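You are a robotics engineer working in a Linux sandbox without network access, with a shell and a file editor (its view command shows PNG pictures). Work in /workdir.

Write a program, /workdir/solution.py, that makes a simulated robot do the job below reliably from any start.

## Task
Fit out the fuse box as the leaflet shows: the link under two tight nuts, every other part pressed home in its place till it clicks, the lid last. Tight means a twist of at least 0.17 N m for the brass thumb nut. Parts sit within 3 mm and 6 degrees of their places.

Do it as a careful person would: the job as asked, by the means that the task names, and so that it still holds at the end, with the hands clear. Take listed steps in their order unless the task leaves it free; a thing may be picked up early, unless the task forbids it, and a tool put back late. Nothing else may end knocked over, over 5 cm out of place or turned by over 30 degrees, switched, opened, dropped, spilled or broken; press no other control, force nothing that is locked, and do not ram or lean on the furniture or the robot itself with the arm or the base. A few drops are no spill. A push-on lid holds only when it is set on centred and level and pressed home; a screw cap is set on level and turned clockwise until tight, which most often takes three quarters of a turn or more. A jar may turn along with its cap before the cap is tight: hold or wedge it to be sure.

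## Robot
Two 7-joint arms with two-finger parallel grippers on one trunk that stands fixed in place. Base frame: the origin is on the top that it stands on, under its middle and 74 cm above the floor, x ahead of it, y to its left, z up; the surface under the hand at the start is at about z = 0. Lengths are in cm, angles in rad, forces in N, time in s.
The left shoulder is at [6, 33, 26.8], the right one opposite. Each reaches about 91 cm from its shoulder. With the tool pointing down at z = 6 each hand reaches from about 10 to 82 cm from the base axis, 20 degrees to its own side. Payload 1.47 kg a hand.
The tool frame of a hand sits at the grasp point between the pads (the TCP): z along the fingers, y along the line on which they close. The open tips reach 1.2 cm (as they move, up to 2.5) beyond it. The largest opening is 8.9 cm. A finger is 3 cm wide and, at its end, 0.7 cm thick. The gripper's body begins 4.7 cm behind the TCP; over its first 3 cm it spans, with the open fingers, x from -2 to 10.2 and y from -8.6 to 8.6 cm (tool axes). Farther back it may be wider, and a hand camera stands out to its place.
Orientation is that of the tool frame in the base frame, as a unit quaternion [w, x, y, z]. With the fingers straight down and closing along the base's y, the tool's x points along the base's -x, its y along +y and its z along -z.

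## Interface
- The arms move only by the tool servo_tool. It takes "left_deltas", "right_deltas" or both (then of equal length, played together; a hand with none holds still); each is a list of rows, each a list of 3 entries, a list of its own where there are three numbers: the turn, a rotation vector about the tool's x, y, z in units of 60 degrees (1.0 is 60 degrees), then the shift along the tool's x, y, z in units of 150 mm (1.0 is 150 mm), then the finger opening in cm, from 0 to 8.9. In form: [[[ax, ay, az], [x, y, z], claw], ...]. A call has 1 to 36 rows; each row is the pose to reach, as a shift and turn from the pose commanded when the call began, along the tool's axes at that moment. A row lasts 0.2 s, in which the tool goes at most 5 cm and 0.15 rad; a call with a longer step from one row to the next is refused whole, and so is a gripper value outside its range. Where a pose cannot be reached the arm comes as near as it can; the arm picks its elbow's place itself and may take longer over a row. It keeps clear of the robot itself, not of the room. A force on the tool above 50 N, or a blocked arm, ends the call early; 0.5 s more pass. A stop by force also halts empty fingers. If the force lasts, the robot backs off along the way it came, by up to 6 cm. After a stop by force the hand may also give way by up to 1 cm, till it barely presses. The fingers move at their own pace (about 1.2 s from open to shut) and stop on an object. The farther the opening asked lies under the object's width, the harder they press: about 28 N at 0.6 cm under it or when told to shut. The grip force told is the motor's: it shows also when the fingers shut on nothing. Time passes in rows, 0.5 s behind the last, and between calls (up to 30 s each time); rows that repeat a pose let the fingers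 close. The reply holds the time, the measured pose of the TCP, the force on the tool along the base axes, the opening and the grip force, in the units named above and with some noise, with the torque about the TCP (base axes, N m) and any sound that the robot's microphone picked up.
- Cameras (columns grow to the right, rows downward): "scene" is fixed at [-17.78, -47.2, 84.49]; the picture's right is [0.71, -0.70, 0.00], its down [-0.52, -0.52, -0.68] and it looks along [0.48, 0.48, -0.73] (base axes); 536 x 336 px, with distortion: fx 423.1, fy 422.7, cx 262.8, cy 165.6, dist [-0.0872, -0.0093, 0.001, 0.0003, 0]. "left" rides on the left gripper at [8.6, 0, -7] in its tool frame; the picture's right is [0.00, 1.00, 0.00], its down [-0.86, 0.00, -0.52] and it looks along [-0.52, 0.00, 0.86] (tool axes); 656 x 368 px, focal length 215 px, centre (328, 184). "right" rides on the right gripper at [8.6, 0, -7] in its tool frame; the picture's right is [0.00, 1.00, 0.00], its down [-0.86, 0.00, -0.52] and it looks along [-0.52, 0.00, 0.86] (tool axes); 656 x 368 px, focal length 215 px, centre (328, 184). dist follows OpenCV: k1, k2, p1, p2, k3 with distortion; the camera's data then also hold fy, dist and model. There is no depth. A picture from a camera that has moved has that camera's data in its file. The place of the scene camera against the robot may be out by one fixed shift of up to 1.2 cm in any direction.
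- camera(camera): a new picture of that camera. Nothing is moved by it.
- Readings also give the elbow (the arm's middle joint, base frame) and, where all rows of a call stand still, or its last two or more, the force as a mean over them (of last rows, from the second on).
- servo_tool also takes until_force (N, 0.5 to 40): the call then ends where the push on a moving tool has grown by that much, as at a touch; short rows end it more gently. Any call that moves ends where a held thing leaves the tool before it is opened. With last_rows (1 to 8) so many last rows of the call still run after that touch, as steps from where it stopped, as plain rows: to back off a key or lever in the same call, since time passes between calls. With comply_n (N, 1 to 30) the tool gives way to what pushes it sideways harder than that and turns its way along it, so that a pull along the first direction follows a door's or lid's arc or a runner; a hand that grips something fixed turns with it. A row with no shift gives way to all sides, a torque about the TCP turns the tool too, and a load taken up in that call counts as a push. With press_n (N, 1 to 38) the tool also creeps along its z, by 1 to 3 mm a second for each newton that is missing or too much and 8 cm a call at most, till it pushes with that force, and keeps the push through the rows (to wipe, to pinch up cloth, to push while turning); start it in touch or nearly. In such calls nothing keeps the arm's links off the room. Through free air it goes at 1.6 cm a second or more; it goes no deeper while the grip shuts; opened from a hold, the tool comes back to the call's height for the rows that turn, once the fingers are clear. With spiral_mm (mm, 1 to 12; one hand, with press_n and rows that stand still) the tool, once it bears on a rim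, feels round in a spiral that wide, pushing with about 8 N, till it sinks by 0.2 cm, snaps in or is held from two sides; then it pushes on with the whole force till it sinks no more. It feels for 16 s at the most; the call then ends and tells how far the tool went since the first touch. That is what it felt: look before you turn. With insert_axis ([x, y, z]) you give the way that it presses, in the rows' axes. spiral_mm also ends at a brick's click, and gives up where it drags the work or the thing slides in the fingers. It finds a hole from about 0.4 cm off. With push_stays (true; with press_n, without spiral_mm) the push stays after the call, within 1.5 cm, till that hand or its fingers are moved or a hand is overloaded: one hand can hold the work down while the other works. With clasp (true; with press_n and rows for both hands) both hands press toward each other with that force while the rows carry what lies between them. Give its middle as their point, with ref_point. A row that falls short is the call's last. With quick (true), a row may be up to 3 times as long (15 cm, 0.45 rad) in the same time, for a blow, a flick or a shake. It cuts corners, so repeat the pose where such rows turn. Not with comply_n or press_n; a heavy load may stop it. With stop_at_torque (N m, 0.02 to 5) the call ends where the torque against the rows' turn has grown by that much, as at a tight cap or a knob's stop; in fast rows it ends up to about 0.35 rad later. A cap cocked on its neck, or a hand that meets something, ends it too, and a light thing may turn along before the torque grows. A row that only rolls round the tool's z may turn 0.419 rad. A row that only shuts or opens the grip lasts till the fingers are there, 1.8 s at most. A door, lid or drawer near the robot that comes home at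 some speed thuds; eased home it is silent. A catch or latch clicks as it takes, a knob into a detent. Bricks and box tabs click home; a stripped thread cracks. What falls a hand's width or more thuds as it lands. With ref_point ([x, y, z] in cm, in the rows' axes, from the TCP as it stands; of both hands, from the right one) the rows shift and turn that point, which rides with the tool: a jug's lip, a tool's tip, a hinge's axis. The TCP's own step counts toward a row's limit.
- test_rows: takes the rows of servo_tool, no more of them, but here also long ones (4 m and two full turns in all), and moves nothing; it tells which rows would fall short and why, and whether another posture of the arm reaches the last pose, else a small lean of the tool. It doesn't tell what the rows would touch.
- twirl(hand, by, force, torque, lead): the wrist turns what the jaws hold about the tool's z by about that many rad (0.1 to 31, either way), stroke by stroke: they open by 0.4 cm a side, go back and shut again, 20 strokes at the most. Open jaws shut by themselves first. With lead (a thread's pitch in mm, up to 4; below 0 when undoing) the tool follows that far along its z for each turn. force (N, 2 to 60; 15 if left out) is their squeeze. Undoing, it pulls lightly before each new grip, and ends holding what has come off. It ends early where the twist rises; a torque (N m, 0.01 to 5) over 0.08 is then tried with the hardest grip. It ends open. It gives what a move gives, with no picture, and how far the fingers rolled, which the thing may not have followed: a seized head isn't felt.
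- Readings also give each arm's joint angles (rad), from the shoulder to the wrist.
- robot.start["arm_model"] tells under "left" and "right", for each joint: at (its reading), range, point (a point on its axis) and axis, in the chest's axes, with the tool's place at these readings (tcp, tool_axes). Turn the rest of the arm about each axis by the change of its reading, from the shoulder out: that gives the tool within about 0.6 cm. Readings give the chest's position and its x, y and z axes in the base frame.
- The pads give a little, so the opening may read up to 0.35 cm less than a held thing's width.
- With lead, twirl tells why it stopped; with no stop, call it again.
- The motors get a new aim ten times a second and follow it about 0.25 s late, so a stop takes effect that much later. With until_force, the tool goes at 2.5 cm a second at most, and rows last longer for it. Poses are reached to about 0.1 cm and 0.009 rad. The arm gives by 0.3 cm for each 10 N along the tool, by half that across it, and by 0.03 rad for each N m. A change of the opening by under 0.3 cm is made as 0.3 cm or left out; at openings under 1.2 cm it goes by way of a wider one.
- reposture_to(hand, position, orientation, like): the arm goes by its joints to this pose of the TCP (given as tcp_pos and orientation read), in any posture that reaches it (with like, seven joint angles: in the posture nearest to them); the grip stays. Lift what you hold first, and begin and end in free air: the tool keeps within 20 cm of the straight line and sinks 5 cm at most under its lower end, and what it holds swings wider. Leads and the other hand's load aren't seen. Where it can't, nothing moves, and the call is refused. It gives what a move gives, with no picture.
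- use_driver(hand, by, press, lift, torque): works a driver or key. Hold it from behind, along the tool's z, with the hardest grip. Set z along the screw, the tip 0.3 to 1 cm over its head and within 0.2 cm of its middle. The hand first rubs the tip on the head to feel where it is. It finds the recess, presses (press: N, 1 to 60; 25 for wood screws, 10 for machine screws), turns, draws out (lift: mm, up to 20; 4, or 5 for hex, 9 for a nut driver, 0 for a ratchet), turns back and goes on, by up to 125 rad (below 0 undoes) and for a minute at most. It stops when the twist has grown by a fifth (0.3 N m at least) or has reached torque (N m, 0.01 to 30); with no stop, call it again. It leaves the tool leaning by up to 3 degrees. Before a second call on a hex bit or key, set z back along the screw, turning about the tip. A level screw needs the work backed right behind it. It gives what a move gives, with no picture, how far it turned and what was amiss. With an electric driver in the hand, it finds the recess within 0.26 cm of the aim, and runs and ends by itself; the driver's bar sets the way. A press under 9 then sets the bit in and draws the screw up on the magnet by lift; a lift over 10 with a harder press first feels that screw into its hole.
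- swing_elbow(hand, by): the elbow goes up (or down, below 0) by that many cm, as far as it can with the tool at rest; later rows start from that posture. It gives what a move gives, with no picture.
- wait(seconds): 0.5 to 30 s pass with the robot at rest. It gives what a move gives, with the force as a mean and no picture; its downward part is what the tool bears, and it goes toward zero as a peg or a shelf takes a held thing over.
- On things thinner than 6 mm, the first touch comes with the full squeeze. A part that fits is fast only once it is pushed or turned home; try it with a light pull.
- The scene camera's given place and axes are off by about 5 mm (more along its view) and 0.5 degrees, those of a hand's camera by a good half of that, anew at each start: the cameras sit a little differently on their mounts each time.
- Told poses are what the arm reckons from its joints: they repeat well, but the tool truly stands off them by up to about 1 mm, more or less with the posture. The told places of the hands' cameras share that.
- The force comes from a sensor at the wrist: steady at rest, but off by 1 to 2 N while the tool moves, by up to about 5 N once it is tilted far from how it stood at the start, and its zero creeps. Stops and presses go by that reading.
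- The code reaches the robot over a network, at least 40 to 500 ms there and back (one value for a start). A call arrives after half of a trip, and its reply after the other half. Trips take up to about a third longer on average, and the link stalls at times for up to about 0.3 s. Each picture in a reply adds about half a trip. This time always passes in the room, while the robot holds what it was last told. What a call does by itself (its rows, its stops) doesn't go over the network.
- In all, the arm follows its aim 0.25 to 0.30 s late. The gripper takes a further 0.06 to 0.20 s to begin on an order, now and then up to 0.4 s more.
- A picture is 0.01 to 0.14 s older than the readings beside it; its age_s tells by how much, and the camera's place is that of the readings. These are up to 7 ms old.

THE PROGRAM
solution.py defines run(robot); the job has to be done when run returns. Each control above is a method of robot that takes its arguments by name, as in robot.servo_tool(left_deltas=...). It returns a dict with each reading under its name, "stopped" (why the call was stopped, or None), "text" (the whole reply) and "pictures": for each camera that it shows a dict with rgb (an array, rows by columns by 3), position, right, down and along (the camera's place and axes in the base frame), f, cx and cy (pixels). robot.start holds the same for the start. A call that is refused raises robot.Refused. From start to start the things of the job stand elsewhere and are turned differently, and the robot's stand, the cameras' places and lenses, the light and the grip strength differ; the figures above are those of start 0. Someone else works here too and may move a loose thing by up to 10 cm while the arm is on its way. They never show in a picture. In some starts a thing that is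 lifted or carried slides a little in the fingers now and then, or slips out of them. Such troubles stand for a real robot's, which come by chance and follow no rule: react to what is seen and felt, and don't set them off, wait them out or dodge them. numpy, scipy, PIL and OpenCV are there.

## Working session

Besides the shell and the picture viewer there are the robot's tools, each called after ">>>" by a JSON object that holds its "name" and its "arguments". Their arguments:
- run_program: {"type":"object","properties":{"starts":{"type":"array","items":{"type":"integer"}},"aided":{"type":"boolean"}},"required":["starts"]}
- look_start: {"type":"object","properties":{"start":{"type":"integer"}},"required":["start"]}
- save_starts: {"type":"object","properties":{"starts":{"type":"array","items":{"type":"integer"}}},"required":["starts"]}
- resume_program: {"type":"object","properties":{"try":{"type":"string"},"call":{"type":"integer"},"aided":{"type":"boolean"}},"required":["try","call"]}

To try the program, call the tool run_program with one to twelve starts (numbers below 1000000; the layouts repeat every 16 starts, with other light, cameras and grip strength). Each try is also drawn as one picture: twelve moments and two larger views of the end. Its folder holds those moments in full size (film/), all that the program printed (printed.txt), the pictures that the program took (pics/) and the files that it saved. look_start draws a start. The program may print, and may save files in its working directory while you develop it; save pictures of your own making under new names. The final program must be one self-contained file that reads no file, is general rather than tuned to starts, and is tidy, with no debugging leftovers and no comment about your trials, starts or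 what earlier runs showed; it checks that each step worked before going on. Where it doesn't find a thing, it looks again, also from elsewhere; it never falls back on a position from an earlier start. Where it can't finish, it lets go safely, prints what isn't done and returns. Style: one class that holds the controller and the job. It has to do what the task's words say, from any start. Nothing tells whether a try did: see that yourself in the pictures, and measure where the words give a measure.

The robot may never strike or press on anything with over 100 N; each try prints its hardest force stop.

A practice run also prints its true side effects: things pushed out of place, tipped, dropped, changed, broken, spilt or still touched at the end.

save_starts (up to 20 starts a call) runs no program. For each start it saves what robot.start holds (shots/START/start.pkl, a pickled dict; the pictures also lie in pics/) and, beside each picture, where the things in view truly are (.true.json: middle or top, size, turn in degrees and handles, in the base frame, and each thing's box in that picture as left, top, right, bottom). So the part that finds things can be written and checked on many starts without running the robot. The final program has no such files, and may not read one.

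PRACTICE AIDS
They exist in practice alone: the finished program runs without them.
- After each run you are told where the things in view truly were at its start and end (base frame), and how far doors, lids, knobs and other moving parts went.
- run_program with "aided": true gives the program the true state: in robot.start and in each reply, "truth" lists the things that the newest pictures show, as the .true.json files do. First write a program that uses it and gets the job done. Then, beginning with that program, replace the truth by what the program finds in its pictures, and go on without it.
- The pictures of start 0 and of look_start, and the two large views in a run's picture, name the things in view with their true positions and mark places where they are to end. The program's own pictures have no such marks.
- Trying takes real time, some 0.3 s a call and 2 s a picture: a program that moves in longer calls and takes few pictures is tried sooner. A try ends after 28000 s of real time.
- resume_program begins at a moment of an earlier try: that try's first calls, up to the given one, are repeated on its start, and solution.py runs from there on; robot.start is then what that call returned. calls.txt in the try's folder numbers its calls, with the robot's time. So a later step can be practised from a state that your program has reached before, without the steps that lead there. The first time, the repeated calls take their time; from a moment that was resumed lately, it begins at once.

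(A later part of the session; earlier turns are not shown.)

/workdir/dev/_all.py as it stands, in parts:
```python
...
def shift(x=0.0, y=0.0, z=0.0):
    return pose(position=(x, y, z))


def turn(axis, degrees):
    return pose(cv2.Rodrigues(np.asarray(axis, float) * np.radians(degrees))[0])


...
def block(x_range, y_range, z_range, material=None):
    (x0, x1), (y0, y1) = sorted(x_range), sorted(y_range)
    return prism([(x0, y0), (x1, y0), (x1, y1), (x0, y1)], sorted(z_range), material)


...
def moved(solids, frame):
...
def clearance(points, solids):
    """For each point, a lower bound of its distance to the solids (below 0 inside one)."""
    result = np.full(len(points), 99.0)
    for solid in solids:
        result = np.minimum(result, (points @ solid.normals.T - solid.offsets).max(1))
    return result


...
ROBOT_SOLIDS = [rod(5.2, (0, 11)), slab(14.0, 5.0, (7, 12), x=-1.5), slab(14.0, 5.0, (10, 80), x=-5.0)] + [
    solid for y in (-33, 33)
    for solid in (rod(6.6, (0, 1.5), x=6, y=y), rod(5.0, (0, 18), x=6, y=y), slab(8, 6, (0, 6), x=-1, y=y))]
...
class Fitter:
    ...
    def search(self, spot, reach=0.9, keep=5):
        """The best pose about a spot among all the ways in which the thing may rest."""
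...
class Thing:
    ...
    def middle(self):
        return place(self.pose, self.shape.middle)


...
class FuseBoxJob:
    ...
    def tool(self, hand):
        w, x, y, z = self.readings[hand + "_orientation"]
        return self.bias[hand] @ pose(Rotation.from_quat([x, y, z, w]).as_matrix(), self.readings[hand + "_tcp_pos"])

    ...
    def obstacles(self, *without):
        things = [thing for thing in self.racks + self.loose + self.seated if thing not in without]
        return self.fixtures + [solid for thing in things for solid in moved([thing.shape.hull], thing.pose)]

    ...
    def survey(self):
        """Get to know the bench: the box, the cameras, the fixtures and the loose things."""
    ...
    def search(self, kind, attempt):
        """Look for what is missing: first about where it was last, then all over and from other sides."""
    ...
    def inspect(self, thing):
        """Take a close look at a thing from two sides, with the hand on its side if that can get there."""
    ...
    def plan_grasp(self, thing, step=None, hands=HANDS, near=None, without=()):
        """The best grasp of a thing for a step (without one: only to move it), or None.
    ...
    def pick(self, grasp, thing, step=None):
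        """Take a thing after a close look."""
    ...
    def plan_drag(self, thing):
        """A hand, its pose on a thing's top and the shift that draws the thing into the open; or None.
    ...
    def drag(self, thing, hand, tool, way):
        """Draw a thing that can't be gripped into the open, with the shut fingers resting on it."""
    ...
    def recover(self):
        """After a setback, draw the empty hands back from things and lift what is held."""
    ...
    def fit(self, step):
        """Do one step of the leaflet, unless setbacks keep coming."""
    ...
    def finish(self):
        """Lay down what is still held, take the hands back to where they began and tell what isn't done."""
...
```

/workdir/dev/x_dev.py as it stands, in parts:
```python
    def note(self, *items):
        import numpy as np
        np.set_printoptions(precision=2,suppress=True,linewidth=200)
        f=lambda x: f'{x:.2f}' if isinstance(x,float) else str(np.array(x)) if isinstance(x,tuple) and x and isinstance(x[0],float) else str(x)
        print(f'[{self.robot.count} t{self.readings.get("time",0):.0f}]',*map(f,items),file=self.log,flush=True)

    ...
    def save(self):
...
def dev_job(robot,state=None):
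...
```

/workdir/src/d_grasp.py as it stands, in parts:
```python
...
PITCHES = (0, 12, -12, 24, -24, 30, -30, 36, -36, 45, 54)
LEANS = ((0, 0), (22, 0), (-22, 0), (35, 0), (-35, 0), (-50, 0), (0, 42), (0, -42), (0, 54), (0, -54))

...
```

```bash
cd /workdir && cat dev/x_e1.py; echo -----; cat dev/x_dev.py; echo -----; cat dev/x_run.py; echo ----; cat mk mkfinal; cat src/f_look.py
```

```text
def run(robot):
    j=dev_job(robot)
    j.survey(); j.save()
    if j.box[0,3]<30:
        step=[s for s in j.todo if s.kind=='puller'][0]
    else:
        step=[s for s in j.todo if s.kind=='green fuse'][0]
        j.fixtures[-1]=moved(j.fixtures[-1:],shift(y=14.4))[0]
        j.loose=[t for t in j.loose if t.kind!='green fuse' or t.middle[0]>50]
        j.todo.remove([s for s in j.todo if s.kind=='green fuse'][1])
        j.park('left'); j.park('right')
        j.travel('right',axes(unit(np.array([0.34,0.49,-0.8])),unit(np.array([-0.46,-0.66,-0.6])),(29.8,-1.4,12.6)))
    j.fit(step)
    print('done' if step not in j.todo else 'NOT done')
-----
    def note(self, *items):
        import numpy as np
        np.set_printoptions(precision=2,suppress=True,linewidth=200)
        f=lambda x: f'{x:.2f}' if isinstance(x,float) else str(np.array(x)) if isinstance(x,tuple) and x and isinstance(x[0],float) else str(x)
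        print(f'[{self.robot.count} t{self.readings.get("time",0):.0f}]',*map(f,items),file=self.log,flush=True)

    def dump(self, name, *items):
        import pickle
        def slim(x):
            if isinstance(x,list): return [slim(y) for y in x]
            if isinstance(x,Thing): return (x.kind,x.pose)
            if hasattr(x,'rgb'): return {k:v for k,v in vars(x).items() if k not in('tone','open','maps')}|{'white':self.white[x.hand]}
            return x
        pickle.dump(slim(list(items)),open(f'{name}_{self.robot.count:04d}.pkl','wb'))

    def save(self):
        import pickle
        d={k:v for k,v in vars(self).items() if k not in('robot','log','readings','picture','threaded')}
        for k in('loose','seated','mistakes'): d[k]=[(t.kind,t.pose,t.merit) for t in d[k]]
        d['held']={h:t and (t.kind,t.pose,t.width,t.use) for h,t in d['held'].items()}
        d['racks']=[(r.shape,r.pose) for r in d['racks']]
        allsteps=[s for g in LEAFLET_STEPS for s in g]; d['todo']=[i for i,s in enumerate(allsteps) if any(s is t for t in d['todo'])]
        pickle.dump(d,open(f'state_{self.robot.count:04d}.pkl','wb'))

    def load(self,path):
        import pickle
        d=pickle.load(open(path,'rb')); allsteps=[s for g in LEAFLET_STEPS for s in g]
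        for k in('loose','seated','mistakes'): d[k]=[Thing(*t) for t in d[k]]
        d['held']={h:t and Held(*t) for h,t in d['held'].items()}; d['todo']=[allsteps[i] for i in d['todo']]
        if d['racks'] and not isinstance(d['racks'][0],tuple): d['fixtures']=d['fixtures'][:10]+d['fixtures'][12:]; d['markings']=d['markings'][:len(BOX_MARKINGS)]; d['racks']=[(r.shape,r.pose) for r in d['racks']]
        d['racks']=[Rack(*r) for r in d['racks']]
        d['mistakes']=collections.deque(d['mistakes'],4); vars(self).update(d)


class Counting:
    def __init__(s,robot,count=0):
        s.r=robot; s.Refused=robot.Refused; s.start=robot.start; s.count=count; s.truth=[]; s.cf=open('calls.pkl','wb')
    def near(s,T,tool=None,p=None):
        t=min(s.truth,key=lambda t:np.linalg.norm(np.array(t['centre'])-T[:3,3]),default=None)
        if tool is not None: return t and ('err',((p-t['centre'])@tool[:3,:3]).round(2).tolist(),t['tilt'])
        return t and (t['name'],t['centre'],t['yaw'],t['tilt'])
    def __getattr__(s,n):
        def f(**k):
            try: r=getattr(s.r,n)(**k)
            except s.Refused as e:
                s.job.note('REFUSED',n,str(e)[:200],k.get('hand'),k.get('position')); raise
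            s.count+=1
            import pickle; pickle.dump((s.count,n,k,{a:b for a,b in r.items() if a not in('pictures','truth')},dict(s.job.aim),dict(s.job.bias)),s.cf); s.cf.flush()
            if 'truth' in r and n=='camera': s.truth=r['truth']
            if r.get('stopped') and not('as was asked' in r['stopped'] or 'amount asked' in r['stopped']): s.job.note('STOPPED',n,r['stopped'])
            return r
        return f


def dev_job(robot,state=None):
    import pickle
    R=Counting(robot,int(state[-8:-4]) if state else 0)
    if state: R.start={**pickle.load(open('/workdir/shots/0/start.pkl','rb')),**robot.start}
    j=FuseBoxJob(R); j.log=open('log.txt','w'); R.job=j
    plain=j.picture; vf=open('views.pkl','wb')
    def picture(hand):
        v=plain(hand); v.n=R.count
        pickle.dump({k:x for k,x in vars(v).items() if k not in('tone','open','maps','rgb')}|{'white':j.white[hand],'truth':R.truth},vf); vf.flush()
        return v
    j.picture=picture
    if state: j.load(state)
    return j
-----


def run(robot):
    dev_job(robot).run()
----
#!/usr/bin/env bash
cd /workdir; cat src/*.py "$@" > solution.py; python3 -m py_compile solution.py && wc -l solution.py
#!/usr/bin/env bash
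# final build: src without the dev notes, plus run()
cd /workdir; cat src/*.py | grep -v '^ *self\.\(note\|dump\|save\)(' > solution.py
printf '\n\ndef run(robot):\n    FuseBoxJob(robot).run()\n' >> solution.py
python3 -m py_compile solution.py && wc -l solution.py
    # ---- looking

    def view_from(self, hand, target, most_strain=3.0):
        """A picture from that tool pose, or None if the hand can't get there."""
        angles = self.reach(hand, target)
        if angles is None or strain(angles) > most_strain:
            return None
        try:
            self.travel(hand, target)
        except NoWay:
            return None
        return self.picture(hand)

    def view_of(self, hand, spot, distance, yaws, slants):
        """A picture of a spot from the first of these sides that the hand can see it from, or None."""
        screens = self.fixtures + solids_of(self.racks) + ROBOT_SOLIDS + self.hand_model(OTHER[hand])
        screens = [solid for solid in screens if clearance(spot[None], [solid])[0] > 0]
        for most_strain, farther, slant, yaw in itertools.product((0.8, 3.0), (0, 7), slants, yaws):
            target = looking_at(spot, distance + farther, yaw, slant)
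            if not hidden(spot[None], (target @ CAMERA)[:3, 3], screens)[0]:
                view = self.view_from(hand, target, most_strain)
                if view is not None:
                    return view
        return None

    def close_view(self, hand, thing, distance, yaws):
        """A picture of a thing from above, or else from low down; or None."""
        return (self.view_of(hand, thing.middle, distance, yaws, (25, 40))
                or self.view_of(hand, thing.middle, distance, yaws, (55,)))

    def find_box(self):
        views = []
        for x, y, slant in ((34, 20, 18), (32, 34, 10), (30, 14, 30)):
            for hand in HANDS:
                view = self.view_from(hand, looking_at((x, y * SIDE[hand], 0), 38, 0, slant))
                views += [view] if view else []
            self.box = locate_box(views) if views else None
            if self.box is not None:
                return views
        raise Setback("the fuse box isn't to be seen")

    def find_fixtures(self, views):
        """Place the box, the wall, the racks and the leaflet among the things to keep clear of."""
        self.fixtures, self.markings = moved(BOX_SOLIDS + [WALL], self.box), moved(BOX_MARKINGS, self.box)
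        self.racks = []
        for model, usual in RACKS:
            self.racks.append(Rack(model, locate_fixture(model, self.box @ usual, views, self.scenery(), (7, 8))))
        model, usual = LEAFLET
        self.fixtures += moved([LEAFLET_STAND], locate_fixture(model, self.box @ usual, views, self.scenery(), (5, 15)))

    def calibrate(self):
        """Look at the box from all sides to learn its place and how each camera sits on its hand."""
        views = []
        for hand in HANDS:
            self.park(OTHER[hand])
            for yaw, slant, distance in ((0, 20, 27), (0, 25, 18), (90, 25, 18), (180, 25, 18), (270, 20, 19),
                                         (180, 8, 22)):
                view = self.view_from(hand, self.box @ looking_at((0, 0, FLOOR), distance, yaw * SIDE[hand], slant))
                views += [view] if view else []
        for reach in (1.12, 0.48):
            sightings = [measure_slots(view, self.box, reach) for view in views]
            counts = [sum(len(slots) for view, (slots, _) in zip(views, sightings) if view.hand == hand)
                      for hand in HANDS]
            if min(counts) < 30:
                raise Setback("too few of the box's slots are seen to calibrate the cameras")
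            self.box, self.mount, self.bias, miss = solve_mounts(views, sightings, self.box)
        self.aim = dict.fromkeys(HANDS)
        if miss > 0.5:
            raise Setback("the pictures of the box don't agree")
        return views

    def overview(self, spots, distance=30, yaws=(0, 180, 90, 270)):
        """Pictures from above some spots on the table."""
        views = []
        for hand in sorted(HANDS, key=self.is_parked):
            mine = [spot for spot in spots if nearest_hand(spot) == hand]
            if mine:
                self.park(OTHER[hand])
            views += [self.view_of(hand, np.array([x, y, 1.0]), distance, yaws[::1 if x > 20 else -1], (15, 30))
                      for x, y in mine]
        return [view for view in views if view]

    def table_spots(self, spread=1.0):
        """Spots about the box; with a spread of 1.4 they lie near the table's edges."""
        x, y = self.box[:2, 3]
        return [(spot_x, y + side * spread) for side in (-38, -13, 13, 38)
                for spot_x in (x - 16 + 30 * spread, x - 6, 12 / spread)]

    def missing(self):
        """The kinds still to be fitted whose places aren't known."""
        kinds = [step.kind for step in self.todo if step not in self.threaded]
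        for thing in self.loose + [held for held in self.held.values() if held]:
            if thing.kind in kinds:
                kinds.remove(thing.kind)
        return kinds

    def spot_things(self, views, reach, spot=None, sought=None):
        """Add what the views show of the missing things, within reach of a spot or else to both sides of the box.

        Gives the doubtful fits of the sought kind.
        """
        x, y = self.box[:2, 3]
        grid = (level_grid(shift((x + 35) / 2, y), (x + 41) / 2, reach, 0.4) if spot is None
                else level_grid(shift(*spot[:2]), reach, reach, 0.4))
        if not self.missing() or len(views) < 2:
            return []
        found = detect(views, self.scenery(), self.racks, self.missing(), grid, self.loose + self.seated,
                       self.mistakes, sought)
        self.note("spotted", [(thing.kind, thing.middle.round(1).tolist(), round(thing.merit, 2)) for thing in found] if len(found) < 4 else len(found), "missing", len(self.missing()) - len(found))
        self.loose += [thing for thing in found if thing.merit > FAIR]
        return [thing for thing in found if thing.merit <= FAIR]

    def survey(self):
        """Get to know the bench: the box, the cameras, the fixtures and the loose things."""
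        views = self.find_box()
        self.find_fixtures(views)
        views = self.calibrate()[::2] + self.overview(self.table_spots())
        self.find_fixtures(views)
        self.spot_things(views, 55)
        self.note("survey", self.box[:3, 3], "missing", self.missing())
        return True

    def search(self, kind, attempt):
        """Look for what is missing: first about where it was last, then all over and from other sides."""
        distance, spread = 37 if kind == "lid" else 26, (1.15, 1.15, 1.4, 0.9, 1.4)[attempt % 5]
        yaws = (0, 180, 90, 270) if attempt % 2 else (90, 270, 0, 180)
        doubtful = []
        if self.last_seen is not None and self.missing():
            spots = [tuple(self.last_seen[:2] + offset) for offset in ((0, -7), (-5, 7), (5, 7))]
            doubtful += self.spot_things(self.overview(spots, distance, yaws), 26, self.last_seen, kind)
        self.last_seen = None
        if self.missing():
            views = self.overview(self.table_spots(spread), distance, yaws)
            doubtful += self.spot_things(views, 30 + 25 * spread, sought=kind)
        if not any(thing.kind == kind for thing in self.loose):
            if not doubtful:
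                self.mistakes.clear()
                raise Setback(f"no {kind} is to be seen")
            self.loose.append(max(doubtful, key=lambda thing: thing.merit))

    def review(self, target, views):
        """Fit a thing and its neighbours anew to close views; gives the thing as it is now."""
        for rack in self.racks:
            if rack.distance(target.middle) < 5:
                rack.follow(views, self.scenery(rack))
        for thing in [other for other in self.loose if other is not target and other.kind != "lid"
                      and np.linalg.norm(other.middle - target.middle) < 7]:
            if all(sees(view, thing.middle + 0.5 * Z, self.scenery(thing)) for view in views):
                fresh = examine(thing.kind, views, self.scenery(thing), thing.middle, reach=0.6, guesses=[thing.pose])
                if fresh.merit > CLEAR:
                    self.loose[self.loose.index(thing)] = fresh
        self.loose.remove(target)
        pale = [kind for kind in PALE if any(step.kind == kind for step in self.todo)]
        kinds = pale if target.kind in pale else [target.kind]
        fits = [examine(kind, views, self.scenery(), target.middle, guesses=[target.pose] * (kind == target.kind))
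                for kind in kinds]
        if max(thing.merit for thing in fits) < 1.25 * CLEAR:
            grid = level_grid(shift(*target.middle[:2]), 7, 7, 0.4)
            fits += detect(views, self.scenery(), [], [target.kind], grid, self.loose + self.seated, self.mistakes,
                           target.kind)
        fresh = max(fits, key=lambda thing: thing.merit)
        latest = np.prod(Fitter(fresh.shape, views[-1:], self.scenery(), fresh.middle).merits(fresh.pose))
        self.note("review", target.kind, fresh.kind, fresh.merit, latest, fresh.middle, fresh.pose[2, :3])
        if min(fresh.merit, 1.4 * latest) < (FAINT if fresh.kind in (*PALE, "lid") else CLEAR):
            self.last_seen = target.middle
            self.mistakes.append(target)
            raise Setback(f"the {target.kind} isn't where it was seen")
        if fresh.kind != target.kind:
            self.loose = [thing for thing in self.loose if thing.kind != fresh.kind] + [fresh]
            raise Setback(f"what looked like the {target.kind} is the {fresh.kind}")
        if fresh.kind == "nut" and abs(fresh.pose[2, 2]) > 0.7:
            fresh.pose = standing_nut(views, fresh.pose)
        fresh.reviewed = True
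        self.loose.append(fresh)
        self.spot_things(views, 7, fresh.middle)
        return fresh

    def inspect(self, thing):
        """Take a close look at a thing from two sides, with the hand on its side if that can get there."""
        thing.reviewed = True
        for hand in sorted(HANDS, key=lambda hand: -SIDE[hand] * thing.middle[1]):
            self.park(OTHER[hand])
            views = [self.close_view(hand, thing, 17 + thing.shape.size.max() / 2, yaws)
                     for yaws in ((90, 45, 135, 0), (270, 225, 315, 180))]
            if all(views):
                self.review(thing, views)
                return

    def side_view(self, hand):
        """A picture by the other hand of what a hand holds, taken across the sight of its own camera, or None."""
        tool, model = self.tool(hand), self.held[hand].shape
        foot = place(tool @ self.held[hand].pose, (0, 0, model.size[2] - 0.4))
        spot = foot - min(2.5, model.size[0] / 2) * tool[:3, 0]
        yaws = sorted(heading(tool) + np.array([90, -90, 125, -125, 160, -160, 60, -60]),
                      key=lambda yaw: -np.cos(np.radians(yaw - 70 * SIDE[hand])))
        return self.view_of(OTHER[hand], spot, 18 + model.size.max() / 2, yaws, (60, 68, 50))

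    def measure_held(self, hand, side_view):
        """Learn from a hand's own camera and a side view how its part sits between the pads."""
        held, tool = self.held[hand], self.tool(hand)
        views = [self.picture(hand), side_view]
        for view in views:
            view.open[:] = 1
        frame = tool @ held.pose
        known = self.scenery() + [solid for each in HANDS for solid in self.hand_model(each)[:8]]
        fitter = Fitter(held.shape, views, known, place(frame, held.shape.middle))
        along, across, down = tool[:3, :3].T
        may_roll = held.shape.round and held.use == "pass"
        shifts = [np.r_[way, 0, 0, 0] for way in (0.2 * along, 0.04 * across, 0.2 * down)]
        turns = [np.r_[0, 0, 0, way] for way in [0.07 * across] + [0.12 * frame[:3, 2]] * may_roll]
        freedom = np.array(shifts + turns)
        found = max((fitter.refine(frame, freedom * scale, 3) for scale in (0.5, 1, 2, 2)), key=first)[1]
        if held.use == "pass":
            rolls = range(-84, 85, 12) if may_roll else held.shape.rolls
            found = max((fitter.refine(found @ turn(Z, roll), freedom * 0.4) for roll in rolls), key=first)[1]
        change = inverse(tool @ shift(*held.middle)) @ found @ inverse(held.pose) @ shift(*held.middle)
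        self.note("held", held.kind, fitter.score(found), fitter.score(frame), fitter.merits(found), change[:3, 3], np.degrees(rotation_vector(change)), self.robot.near(shift(*place(found, held.shape.middle)), tool, place(found, held.shape.middle)))
        self.dump("held", hand, held, views, known, tool)
        if np.prod(fitter.merits(found)) > 0.1:
            held.pose = inverse(tool) @ found
```

```bash
cd /workdir && sed -i 's/(-35, 0), (-50, 0), (0, 42)/(-35, 0), (-50, 0), (50, 0), (0, 42)/' src/d_grasp.py && grep -n LEANS src/d_grasp.py | head -1 | awk '{print length($0)}' && cat > dev/x_e2.py <<'EOF'


def run(robot):
    global LEANS, PITCHES
    j=dev_job(robot); R=j.robot
    j.survey(); j.save()
    rng=np.random.default_rng(int(abs(j.box[1,3])*1000))
    all_leans, all_pitches = LEANS, PITCHES
    def truth(p):
        t=min(R.truth,key=lambda t:np.linalg.norm(np.array(t['centre'])-p)); return t['name'],np.array(t['centre'])
    def openness(t):
        return clearance(t.middle[None],j.obstacles(t)+ROBOT_SOLIDS)[0]
    things=[t for t in sorted(j.loose,key=openness,reverse=True) if t.kind!='lid' and t.middle[2]<1.6]
    leans=[(-50,0),(50,0),(0,42),(0,-54),(0,54),(0,-42)]
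    for i,t in enumerate(things[:6]):
        try:
            j.inspect(t); t=min(j.loose,key=lambda o:np.linalg.norm(o.middle-t.middle))
            name,p0=truth(t.middle); LEANS=(leans[(i+int(j.box[1,3]))%6],); plan=None
            for a in rng.permutation(np.arange(0,360,30)):
                way=4*turn(Z,a)[:3,0]
                if clearance(np.linspace(t.middle,t.middle+way,5),j.obstacles(t)+ROBOT_SOLIDS).min()<2.5: continue
                j.drag_ways=lambda *x:[way]
                j.fixtures=j.fixtures+moved([block((-6,-0.6),(-4,4),(3.35,18))],shift(*t.middle[:2])@turn(Z,a))
                plan=j.plan_drag(t); j.fixtures=j.fixtures[:-1]
                if plan: break
            del j.drag_ways
            if not plan: j.note('EXP no plan',t.kind,LEANS); continue
            kind=t.kind; j.drag(t,*plan)
            j.search(kind,0)
            p1=[np.array(o['centre']) for o in R.truth if o['name']==name]
            j.note('EXP drag',kind,t.middle,LEANS,'way',plan[2],'moved',[p-p0 for p in p1])
        except Setback as e:
            j.note('EXP setback',e); j.recover()
    LEANS=all_leans
    for kind in ('flasher','black relay','red fuse','puller'):
        step=[s for s in j.todo if s.kind==kind][0]
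        t=[t for t in j.loose if t.kind==kind]
        PITCHES=(45,54)
        try:
            if t:
                j.inspect(t[0]); t=min(j.loose,key=lambda o:np.linalg.norm(o.middle-t[0].middle))
                g=j.plan_grasp(t,step); j.note('EXP steep',kind,g and (g.hand,g.use,g.cost,g.tool[:3,2]))
                if g: j.pick(g,t,step)
        except Setback as e:
            j.note('EXP setback',e); j.recover()
        PITCHES=all_pitches
        j.fit(step); j.note('EXP fitted',kind,step not in j.todo)
    j.finish()
EOF
./mk dev/x_dev.py dev/x_e2.py
```

```text
114
2496 solution.py
```

>>> {"name": "run_program", "arguments": {"starts": [80,81,82,84,89,91], "aided": true}}

```text
start 80: the program ran to its end; ended at 782 s after 358 calls; force stops 0; side effects: none; picture: runs/061_start80/film.png
truly, at the start (base frame, cm): copper link middle [18.3, 30.5, 0.8], turned -32.0 degrees; brass thumb nut middle [29.8, 21.4, 0.8], turned -161.0 degrees; brass thumb nut middle [26.3, 45.8, 0.8], turned -143.0 degrees; brown relay middle [36.9, -38.3, 1.4], turned -52.0 degrees; white relay middle [49.0, -8.0, 1.4], turned -95.0 degrees; round flasher middle [18.2, -20.5, 1.4], turned -172.0 degrees; black relay middle [53.7, -25.0, 1.4], turned -124.0 degrees; purple relay middle [51.0, 4.8, 1.4], turned -80.0 degrees; red fuse middle [37.5, -31.3, 0.5], turned 98.0 degrees; yellow fuse middle [15.6, -12.3, 0.5], turned -18.0 degrees; green fuse middle [20.5, -5.8, 0.5], turned -5.0 degrees; blue fuse middle [49.7, -15.7, 0.5], turned 91.0 degrees; orange fuse middle [17.8, 6.5, 0.5], turned -134.0 degrees; green fuse middle [44.9, 1.6, 1.0], turned 0.0 degrees; orange fuse middle [19.8, -42.1, 0.5], turned 125.0 degrees; yellow fuse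 middle [13.6, -3.4, 0.5], turned -142.0 degrees
truly, at the end (base frame, cm): copper link middle [18.3, 30.5, 0.8], turned -32.0 degrees; brass thumb nut middle [29.8, 21.4, 0.8], turned -161.0 degrees; brass thumb nut middle [26.3, 45.8, 0.8], turned -143.0 degrees; brown relay middle [36.9, -38.3, 1.4], turned -52.0 degrees; white relay middle [49.0, -8.0, 1.4], turned -95.0 degrees; round flasher middle [39.7, 3.0, 4.5], turned -92.0 degrees; black relay middle [39.8, -1.0, 4.4], turned -90.0 degrees; purple relay middle [51.0, 4.8, 1.4], turned -80.0 degrees; red fuse middle [37.5, -31.3, 0.5], turned 98.0 degrees; yellow fuse middle [15.6, -12.3, 0.5], turned -18.0 degrees; green fuse middle [20.5, -5.8, 0.5], turned -5.0 degrees; blue fuse middle [49.7, -15.7, 0.5], turned 91.0 degrees; orange fuse middle [17.8, 6.5, 0.5], turned -134.0 degrees; green fuse middle [44.9, 1.6, 1.0], turned 0.0 degrees; orange fuse middle [19.8, -42.1, 0.5], turned 125.0 degrees; yellow fuse middle [13.6, -3.4, 0.5], turned -142.0 degrees
Not done: link, nut, nut, brown relay, white relay, purple relay, yellow fuse, green fuse, blue fuse, orange fuse, green fuse, orange fuse, yellow fuse, red fuse, blue fuse, lid.

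start 81: the simulator could not run this start; take another

start 82: the program ran to its end; ended at 1002 s after 441 calls; force stops 0; side effects: none; picture: runs/061_start82/film.png
truly, at the start (base frame, cm): copper link middle [41.3, 33.7, 0.8], turned -180.0 degrees; brass thumb nut middle [29.8, 28.8, 0.8], turned 61.0 degrees; brass thumb nut middle [24.8, 56.4, 0.8], turned -26.0 degrees; brown relay middle [41.3, 0.9, 2.2], turned 103.0 degrees; white relay middle [40.1, 25.3, 2.2], turned 88.0 degrees; round flasher middle [36.9, -34.4, 1.4], turned -93.0 degrees; black relay middle [50.2, 0.1, 1.4], turned -65.0 degrees; purple relay middle [20.3, -8.9, 1.4], turned -140.0 degrees; yellow fuse middle [50.3, -7.9, 0.5], turned 89.0 degrees; green fuse middle [35.7, -25.5, 0.5], turned -140.0 degrees; orange fuse middle [47.9, -36.4, 0.5], turned -92.0 degrees; green fuse middle [48.6, 14.5, 0.5], turned -23.0 degrees; orange fuse middle [21.2, 4.5, 0.5], turned -56.0 degrees; yellow fuse middle [50.0, -13.4, 0.5], turned 74.0 degrees; red fuse middle [60.3, -26.0, 0.5], turned 143.0 degrees; fuse puller middle [29.3, -17.0, 2.7], turned -88.0 degrees
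truly, at the end (base frame, cm): copper link middle [43.2, 29.8, 0.8], turned -179.0 degrees; brass thumb nut middle [29.8, 28.8, 0.8], turned 61.0 degrees; brass thumb nut middle [24.8, 56.4, 0.8], turned -26.0 degrees; brown relay middle [41.3, 0.9, 2.2], turned 103.0 degrees; white relay middle [40.1, 25.3, 2.2], turned 88.0 degrees; round flasher middle [39.7, 13.0, 4.5], turned -91.0 degrees; black relay middle [39.8, 9.0, 4.4], turned 90.0 degrees; purple relay middle [23.4, -10.8, 1.4], turned -142.0 degrees; red fuse middle [16.4, -3.1, 0.5], turned 0.0 degrees; yellow fuse middle [50.3, -7.9, 0.5], turned 89.0 degrees; green fuse middle [35.7, -25.5, 0.5], turned -140.0 degrees; blue fuse middle [18.7, 9.7, 0.5], turned -82.0 degrees; orange fuse middle [51.3, -38.4, 0.5], turned -92.0 degrees; green fuse middle [48.6, 14.5, 0.5], turned -23.0 degrees; orange fuse middle [21.2, 4.5, 0.5], turned -56.0 degrees; yellow fuse middle [50.0, -13.4, 0.5], turned 74.0 degrees
Setback: the flasher has left the right hand.
Not done: link, nut, nut, brown relay, white relay, purple relay, yellow fuse, green fuse, blue fuse, orange fuse, green fuse, orange fuse, yellow fuse, red fuse, blue fuse, lid.

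start 84: the program ran to its end; ended at 835 s after 416 calls; force stops 0; side effects: none; picture: runs/061_start84/film.png
truly, at the start (base frame, cm): copper link middle [14.1, -0.7, 0.8], turned -172.0 degrees; brass thumb nut middle [45.7, -1.8, 0.8], turned -125.0 degrees; brass thumb nut middle [17.8, -17.7, 0.8], turned 28.0 degrees; brown relay middle [7.2, -47.8, 1.4], turned -2.0 degrees; white relay middle [39.0, -61.1, 1.4], turned 53.0 degrees; round flasher middle [58.8, -59.2, 1.4], turned -64.0 degrees; black relay middle [39.1, -41.4, 1.4], turned 167.0 degrees; purple relay middle [48.4, -13.7, 1.4], turned 21.0 degrees; red fuse middle [20.4, -58.2, 0.5], turned -171.0 degrees; yellow fuse middle [33.0, -64.8, 0.5], turned 122.0 degrees; green fuse middle [31.4, -54.0, 0.5], turned -35.0 degrees; blue fuse middle [35.6, -29.0, 1.3], turned -174.0 degrees; orange fuse middle [26.9, -31.2, 0.5], turned 177.0 degrees; green fuse middle [47.2, -24.7, 0.5], turned 114.0 degrees; orange fuse middle [16.1, -37.5, 0.5], turned -142.0 degrees; yellow fuse middle [51.8, -41.7, 0.5], turned -95.0 degrees
truly, at the end (base frame, cm): copper link middle [14.1, -0.7, 0.8], turned -172.0 degrees; brass thumb nut middle [45.7, -1.8, 0.8], turned -125.0 degrees; brass thumb nut middle [17.8, -17.7, 0.8], turned 28.0 degrees; brown relay middle [1.1, -49.3, 1.4], turned 4.0 degrees; white relay middle [39.0, -61.1, 1.4], turned 53.0 degrees; round flasher middle [39.7, -17.0, 4.5], turned -89.0 degrees; black relay middle [39.7, -21.0, 4.4], turned -90.0 degrees; purple relay middle [48.4, -13.7, 1.4], turned 21.0 degrees; red fuse middle [35.3, -8.2, 4.1], turned 90.0 degrees; yellow fuse middle [33.0, -68.8, 0.5], turned 122.0 degrees;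 green fuse middle [31.4, -54.0, 0.5], turned -35.0 degrees; blue fuse middle [35.6, -29.0, 1.3], turned -174.0 degrees; orange fuse middle [26.9, -31.2, 0.5], turned 177.0 degrees; green fuse middle [47.2, -24.7, 0.5], turned 114.0 degrees; orange fuse middle [16.1, -37.5, 0.5], turned -142.0 degrees; yellow fuse middle [51.8, -41.7, 0.5], turned -95.0 degrees
Not done: link, nut, nut, brown relay, white relay, purple relay, yellow fuse, green fuse, blue fuse, orange fuse, green fuse, orange fuse, yellow fuse, red fuse, blue fuse, lid.

start 89: the program ran to its end; ended at 790 s after 345 calls; force stops 0; side effects: none; picture: runs/061_start89/film.png
truly, at the start (base frame, cm): copper link middle [27.4, 53.5, 0.8], turned 110.0 degrees; brass thumb nut middle [18.6, 29.7, 0.8], turned 28.0 degrees; brass thumb nut middle [16.7, 19.8, 0.8], turned 75.0 degrees; brown relay middle [39.2, -20.6, 1.4], turned 93.0 degrees; white relay middle [53.9, -19.3, 1.4], turned -65.0 degrees; round flasher middle [46.7, 2.5, 1.4], turned 52.0 degrees; black relay middle [48.1, 17.2, 1.4], turned 81.0 degrees; purple relay middle [42.4, -5.8, 1.8], turned -90.0 degrees; red fuse middle [35.4, -4.1, 1.3], turned -100.0 degrees; yellow fuse middle [36.9, -9.5, 0.5], turned 136.0 degrees; green fuse middle [31.4, -8.2, 0.5], turned 95.0 degrees; blue fuse middle [56.7, -27.0, 0.5], turned 50.0 degrees; orange fuse middle [8.2, -12.0, 0.5], turned 96.0 degrees; green fuse middle [17.9, 0.6, 0.5], turned 70.0 degrees; orange fuse middle [24.9, -33.6, 0.5], turned 118.0 degrees; yellow fuse middle [40.2, -36.4, 0.5], turned 84.0 degrees
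truly, at the end (base frame, cm): copper link middle [27.4, 53.5, 0.8], turned 110.0 degrees; brass thumb nut middle [18.6, 29.7, 0.8], turned 28.0 degrees; brass thumb nut middle [16.7, 19.8, 0.8], turned 75.0 degrees; brown relay middle [39.2, -20.6, 1.4], turned 93.0 degrees; white relay middle [53.9, -19.3, 1.4], turned -65.0 degrees; round flasher middle [39.7, 8.0, 4.5], turned -89.0 degrees; black relay middle [39.8, 4.0, 4.4], turned 90.0 degrees; purple relay middle [42.4, -5.8, 1.8], turned -90.0 degrees; red fuse middle [35.4, -4.1, 1.3], turned -100.0 degrees; yellow fuse middle [36.9, -9.5, 0.5], turned 136.0 degrees; green fuse middle [31.4, -8.2, 0.5], turned 95.0 degrees; blue fuse middle [54.7, -30.5, 0.5], turned 50.0 degrees; orange fuse middle [8.2, -12.0, 0.5], turned 96.0 degrees; green fuse middle [17.9, 0.6, 0.5], turned 70.0 degrees; orange fuse middle [24.9, -33.6, 0.5], turned 118.0 degrees; yellow fuse middle [40.2, -36.4, 0.5], turned 84.0 degrees
Not done: link, nut, nut, brown relay, white relay, purple relay, yellow fuse, green fuse, blue fuse, orange fuse, green fuse, orange fuse, yellow fuse, red fuse, blue fuse, lid.

start 91: the program ran to its end; ended at 812 s after 392 calls; force stops 0; side effects: none; picture: runs/061_start91/film.png
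truly, at the start (base frame, cm): copper link middle [26.1, 16.0, 0.8], turned 62.0 degrees; brass thumb nut middle [8.9, 23.9, 0.8], turned 76.0 degrees; brass thumb nut middle [19.4, 37.3, 0.8], turned -61.0 degrees; brown relay middle [48.0, -16.3, 1.4], turned -158.0 degrees; white relay middle [25.9, -17.7, 1.4], turned -99.0 degrees; round flasher middle [43.3, -50.2, 1.4], turned 71.0 degrees; black relay middle [17.7, -28.5, 1.4], turned 59.0 degrees; purple relay middle [19.5, -10.4, 1.4], turned -52.0 degrees; red fuse middle [16.7, -21.5, 0.5], turned -53.0 degrees; yellow fuse middle [13.1, -8.4, 0.5], turned 150.0 degrees; green fuse middle [16.3, 5.1, 0.5], turned 112.0 degrees; blue fuse middle [51.5, -34.6, 0.5], turned -6.0 degrees; orange fuse middle [10.3, -20.8, 0.5], turned 116.0 degrees; green fuse middle [33.1, -16.7, 0.5], turned -90.0 degrees; orange fuse middle [38.5, -18.5, 0.5], turned -61.0 degrees; yellow fuse middle [44.9, -0.4, 1.0], turned 0.0 degrees
truly, at the end (base frame, cm): copper link middle [26.1, 16.0, 0.8], turned 62.0 degrees; brass thumb nut middle [8.9, 23.9, 0.8], turned 76.0 degrees; brass thumb nut middle [19.4, 37.3, 0.8], turned -61.0 degrees; brown relay middle [48.0, -16.3, 1.4], turned -158.0 degrees; white relay middle [25.9, -17.7, 1.4], turned -99.0 degrees; round flasher middle [39.7, -2.0, 4.5], turned -90.0 degrees; black relay middle [39.8, -6.0, 4.4], turned 90.0 degrees; purple relay middle [19.5, -10.4, 1.4], turned -52.0 degrees; red fuse middle [35.3, 6.8, 4.1], turned -90.0 degrees; yellow fuse middle [13.1, -8.4, 0.5], turned 150.0 degrees; green fuse middle [16.3, 5.1, 0.5], turned 112.0 degrees; blue fuse middle [51.6, -30.7, 0.5], turned -6.0 degrees; orange fuse middle [10.3, -20.8, 0.5],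 turned 116.0 degrees; green fuse middle [33.1, -16.7, 0.5], turned -90.0 degrees; orange fuse middle [38.5, -18.5, 0.5], turned -61.0 degrees; yellow fuse middle [44.9, -0.4, 1.0], turned 0.0 degrees
Not done: link, nut, nut, brown relay, white relay, purple relay, yellow fuse, green fuse, blue fuse, orange fuse, green fuse, orange fuse, yellow fuse, red fuse, blue fuse, lid.
```

```bash
cd /workdir && for s in 80 82 84 89 91; do echo == $s; grep -h "EXP\|SETBACK\|STOPPED\|REFUSED\|dragged" runs/061_start$s/log.txt | cut -c1-200; done
```

```text
== 80
[58 t143] EXP no plan nut ((0, -54),)
[63 t164] EXP no plan orange fuse ((0, 54),)
[69 t188] EXP no plan orange fuse ((0, -42),)
[77 t212] EXP no plan black relay ((-50, 0),)
[82 t231] EXP no plan link ((50, 0),)
[87 t249] EXP no plan nut ((0, 42),)
[95 t272] EXP steep flasher ('right', 'move', np.float64(15.048002106347425), array([-0.5 ,  0.5 , -0.71]))
[106 t295] REFUSED reposture_to it found no way there; nothing moved right [38.06341491695072, 22.869156267727533, 12.544568184694779]
[185 t461] EXP fitted flasher True
[196 t484] EXP steep black relay ('right', 'move', np.float64(13.956201693876595), array([ 0.4 ,  0.58, -0.71]))
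[210 t505] REFUSED reposture_to it found no way there; nothing moved right [38.14102428997958, 22.936800931216965, 22.14907343312539]
[263 t604] EXP fitted black relay True
[271 t620] EXP steep red fuse None
[315 t698] EXP fitted red fuse True
[323 t715] EXP steep puller ('left', 'set', np.float64(1.5928152977982493), array([ 0.01, -0.01, -1.  ]))
[350 t763] EXP fitted puller True
== 82
[65 t174] dragged [ 0.11 -3.81 -0.  ] [1.7 2.4 7.9] None
[72 t184] EXP drag red fuse [ 60.25 -25.94   0.43] ((-50, 0),) way [-0. -4.  0.] moved [array([-0.1, -4.1,  0. ])]
[78 t199] EXP no plan nut ((50, 0),)
[89 t242] dragged [ 3.5  -1.94 -0.13] [0.1 1.4 7.4] None
[96 t251] EXP drag orange fuse [ 47.91 -36.31   0.43] ((0, 42),) way [ 3.46 -2.    0.  ] moved [array([ 3.4, -2. ,  0. ]), array([-26.7,  40.9,   0. ])]
[110 t296] dragged [ 1.93 -3.2  -0.01] [-0.5  1.9  8.5] None
[120 t314] EXP drag link [41.21 33.69  0.8 ] ((0, -54),) way [ 2.   -3.46  0.  ] moved [array([ 1.9, -3.9,  0. ])]
[132 t350] dragged [ 3.41 -1.95 -0.12] [-1.5  2.2  7.3] None
[139 t360] EXP drag purple relay [20.26 -8.88  1.38] ((0, 54),) way [ 3.46 -2.    0.  ] moved [array([ 3.1, -1.9,  0. ])]
[157 t413] dragged [ 1.96  3.41 -1.03] [-1.6 -2.6  3.9] None
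[168 t439] EXP drag blue fuse [13.32  2.55  0.43] ((0, -42),) way [2.   3.46 0.  ] moved [array([5.3, 7.1, 0. ])]
[174 t456] EXP steep flasher ('right', 'move', np.float64(13.976797816321415), array([-0.69,  0.14, -0.71]))
[208 t519] STOPPED reposture_to stopped (right hand): the held thing left the tool; the commanded pose is now the measured one
[209 t525] SETBACK the flasher has left the right hand
[263 t639] EXP fitted flasher True
[273 t658] EXP steep black relay ('left', 'move', np.float64(14.496285872239929), array([ 0.29, -0.64, -0.71]))
[307 t725] REFUSED reposture_to it found no way there; nothing moved right [21.44948666750142, -4.455326804005762, 10.946882454395137]
[336 t780] EXP fitted black relay True
[342 t795] EXP steep red fuse ('left', 'move', np.float64(19.002792501890802), array([-0.67, -0.45, -0.59]))
[405 t921] EXP fitted red fuse True
[411 t936] EXP steep puller ('right', 'set', np.float64(0.3637646157684662), array([ 0.01, -0.01, -1.  ]))
[434 t986] EXP fitted puller True
== 84
[59 t132] EXP no plan flasher ((0, 42),)
[64 t163] EXP no plan link ((0, -54),)
[76 t201] dragged [-1.94 -3.36 -2.72] [1.8 3.2 5. ] None
[101 t243] EXP drag brown relay [  7.21 -47.69   1.38] ((0, 54),) way [-2.   -3.46  0.  ] moved []
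[113 t280] dragged [-1.94  3.28 -0.14] [ 1.2 -0.7  7.2] None
[141 t331] EXP drag red fuse [ 20.4  -58.03   0.43] ((0, -42),) way [-2.    3.46  0.  ] moved [array([-2. ,  3.5,  0. ]), array([-7.1, 33.6,  0. ])]
[153 t363] dragged [ 0.08 -3.89  0.  ] [0.3 3.  6.2] None
[160 t372] EXP drag yellow fuse [ 33.03 -64.73   0.43] ((-50, 0),) way [-0. -4.  0.] moved [array([ 0., -4.,  0.]), array([18.8, 23.1,  0. ])]
[164 t378] EXP no plan red fuse ((50, 0),)
[169 t394] EXP steep flasher ('right', 'move', np.float64(13.901454301834647), array([ 0.58,  0.4 , -0.71]))
[232 t506] EXP fitted flasher True
[240 t522] EXP steep black relay ('right', 'move', np.float64(15.093287124987242), array([-0.69,  0.16, -0.71]))
[254 t547] REFUSED reposture_to it found no way there; nothing moved right [25.406996145562065, 2.956201397331486, 12.504194108592651]
[305 t641] EXP fitted black relay True
[314 t660] EXP steep red fuse ('right', 'move', np.float64(16.62944894612534), array([ 0.7 ,  0.11, -0.71]))
[374 t759] EXP fitted red fuse True
[382 t773] EXP steep puller ('right', 'set', np.float64(0.33921692479525883), array([-0.  , -0.01, -1.  ]))
[407 t817] EXP fitted puller True
== 89
[56 t137] EXP no plan link ((0, 42),)
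[60 t157] EXP no plan nut ((0, -54),)
[64 t175] EXP no plan green fuse ((0, 54),)
[68 t187] EXP no plan nut ((0, -42),)
[79 t234] dragged [-1.89 -3.29  0.04] [0.  1.9 6.9] None
[86 t246] EXP drag blue fuse [ 56.75 -27.     0.43] ((-50, 0),) way [-2.   -3.46  0.  ] moved [array([-2. , -3.5,  0. ])]
[90 t253] EXP no plan orange fuse ((50, 0),)
[97 t279] EXP steep flasher ('left', 'move', np.float64(14.424635517666596), array([ 0.68, -0.2 , -0.71]))
[110 t303] REFUSED reposture_to it found no way there; nothing moved left [18.158980844089474, 10.087997046647963, 12.509255795176216]
[156 t410] EXP fitted flasher True
[164 t426] EXP steep black relay ('left', 'move', np.float64(14.563328087729234), array([ 0.1 ,  0.7 , -0.71]))
[178 t450] REFUSED reposture_to it found no way there; nothing moved left [20.86729684767088, 10.087997046647963, 16.13564251994649]
[230 t559] EXP fitted black relay True
[240 t581] EXP steep red fuse None
[302 t698] EXP fitted red fuse True
[308 t712] EXP steep puller ('left', 'set', np.float64(1.0594955874723357), array([-0.  , -0.01, -1.  ]))
[336 t770] EXP fitted puller True
== 91
[59 t148] EXP no plan blue fuse ((0, 54),)
[68 t176] EXP no plan green fuse ((0, -42),)
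[81 t225] dragged [ 3.44 -1.97 -2.83] [-2.7  2.6  5.8] None
[89 t237] EXP drag flasher [ 43.32 -50.21   1.42] ((-50, 0),) way [ 3.46 -2.    0.  ] moved [array([-0.6, -0.5,  0. ])]
[94 t253] EXP no plan link ((50, 0),)
[107 t291] dragged [ 0.1   3.94 -0.13] [-0.7 -1.7  5.6] None
[117 t305] EXP drag blue fuse [ 51.54 -34.66   0.43] ((0, 42),) way [0. 4. 0.] moved [array([0.1, 3.9, 0. ])]
[122 t314] EXP no plan nut ((0, -54),)
[127 t332] EXP steep flasher ('right', 'move', np.float64(13.757549098146548), array([-0.7 ,  0.09, -0.71]))
[190 t451] EXP fitted flasher True
[198 t462] EXP steep black relay ('left', 'move', np.float64(15.681050765773545), array([-0.36, -0.61, -0.71]))
[209 t484] EXP setback the black relay isn't where it was seen
[281 t610] EXP fitted black relay True
[290 t624] EXP steep red fuse None
[350 t730] EXP fitted red fuse True
[358 t748] EXP steep puller ('right', 'set', np.float64(1.9710387743257378), array([-0.  , -0.01, -1.  ]))
[383 t788] EXP fitted puller True
```

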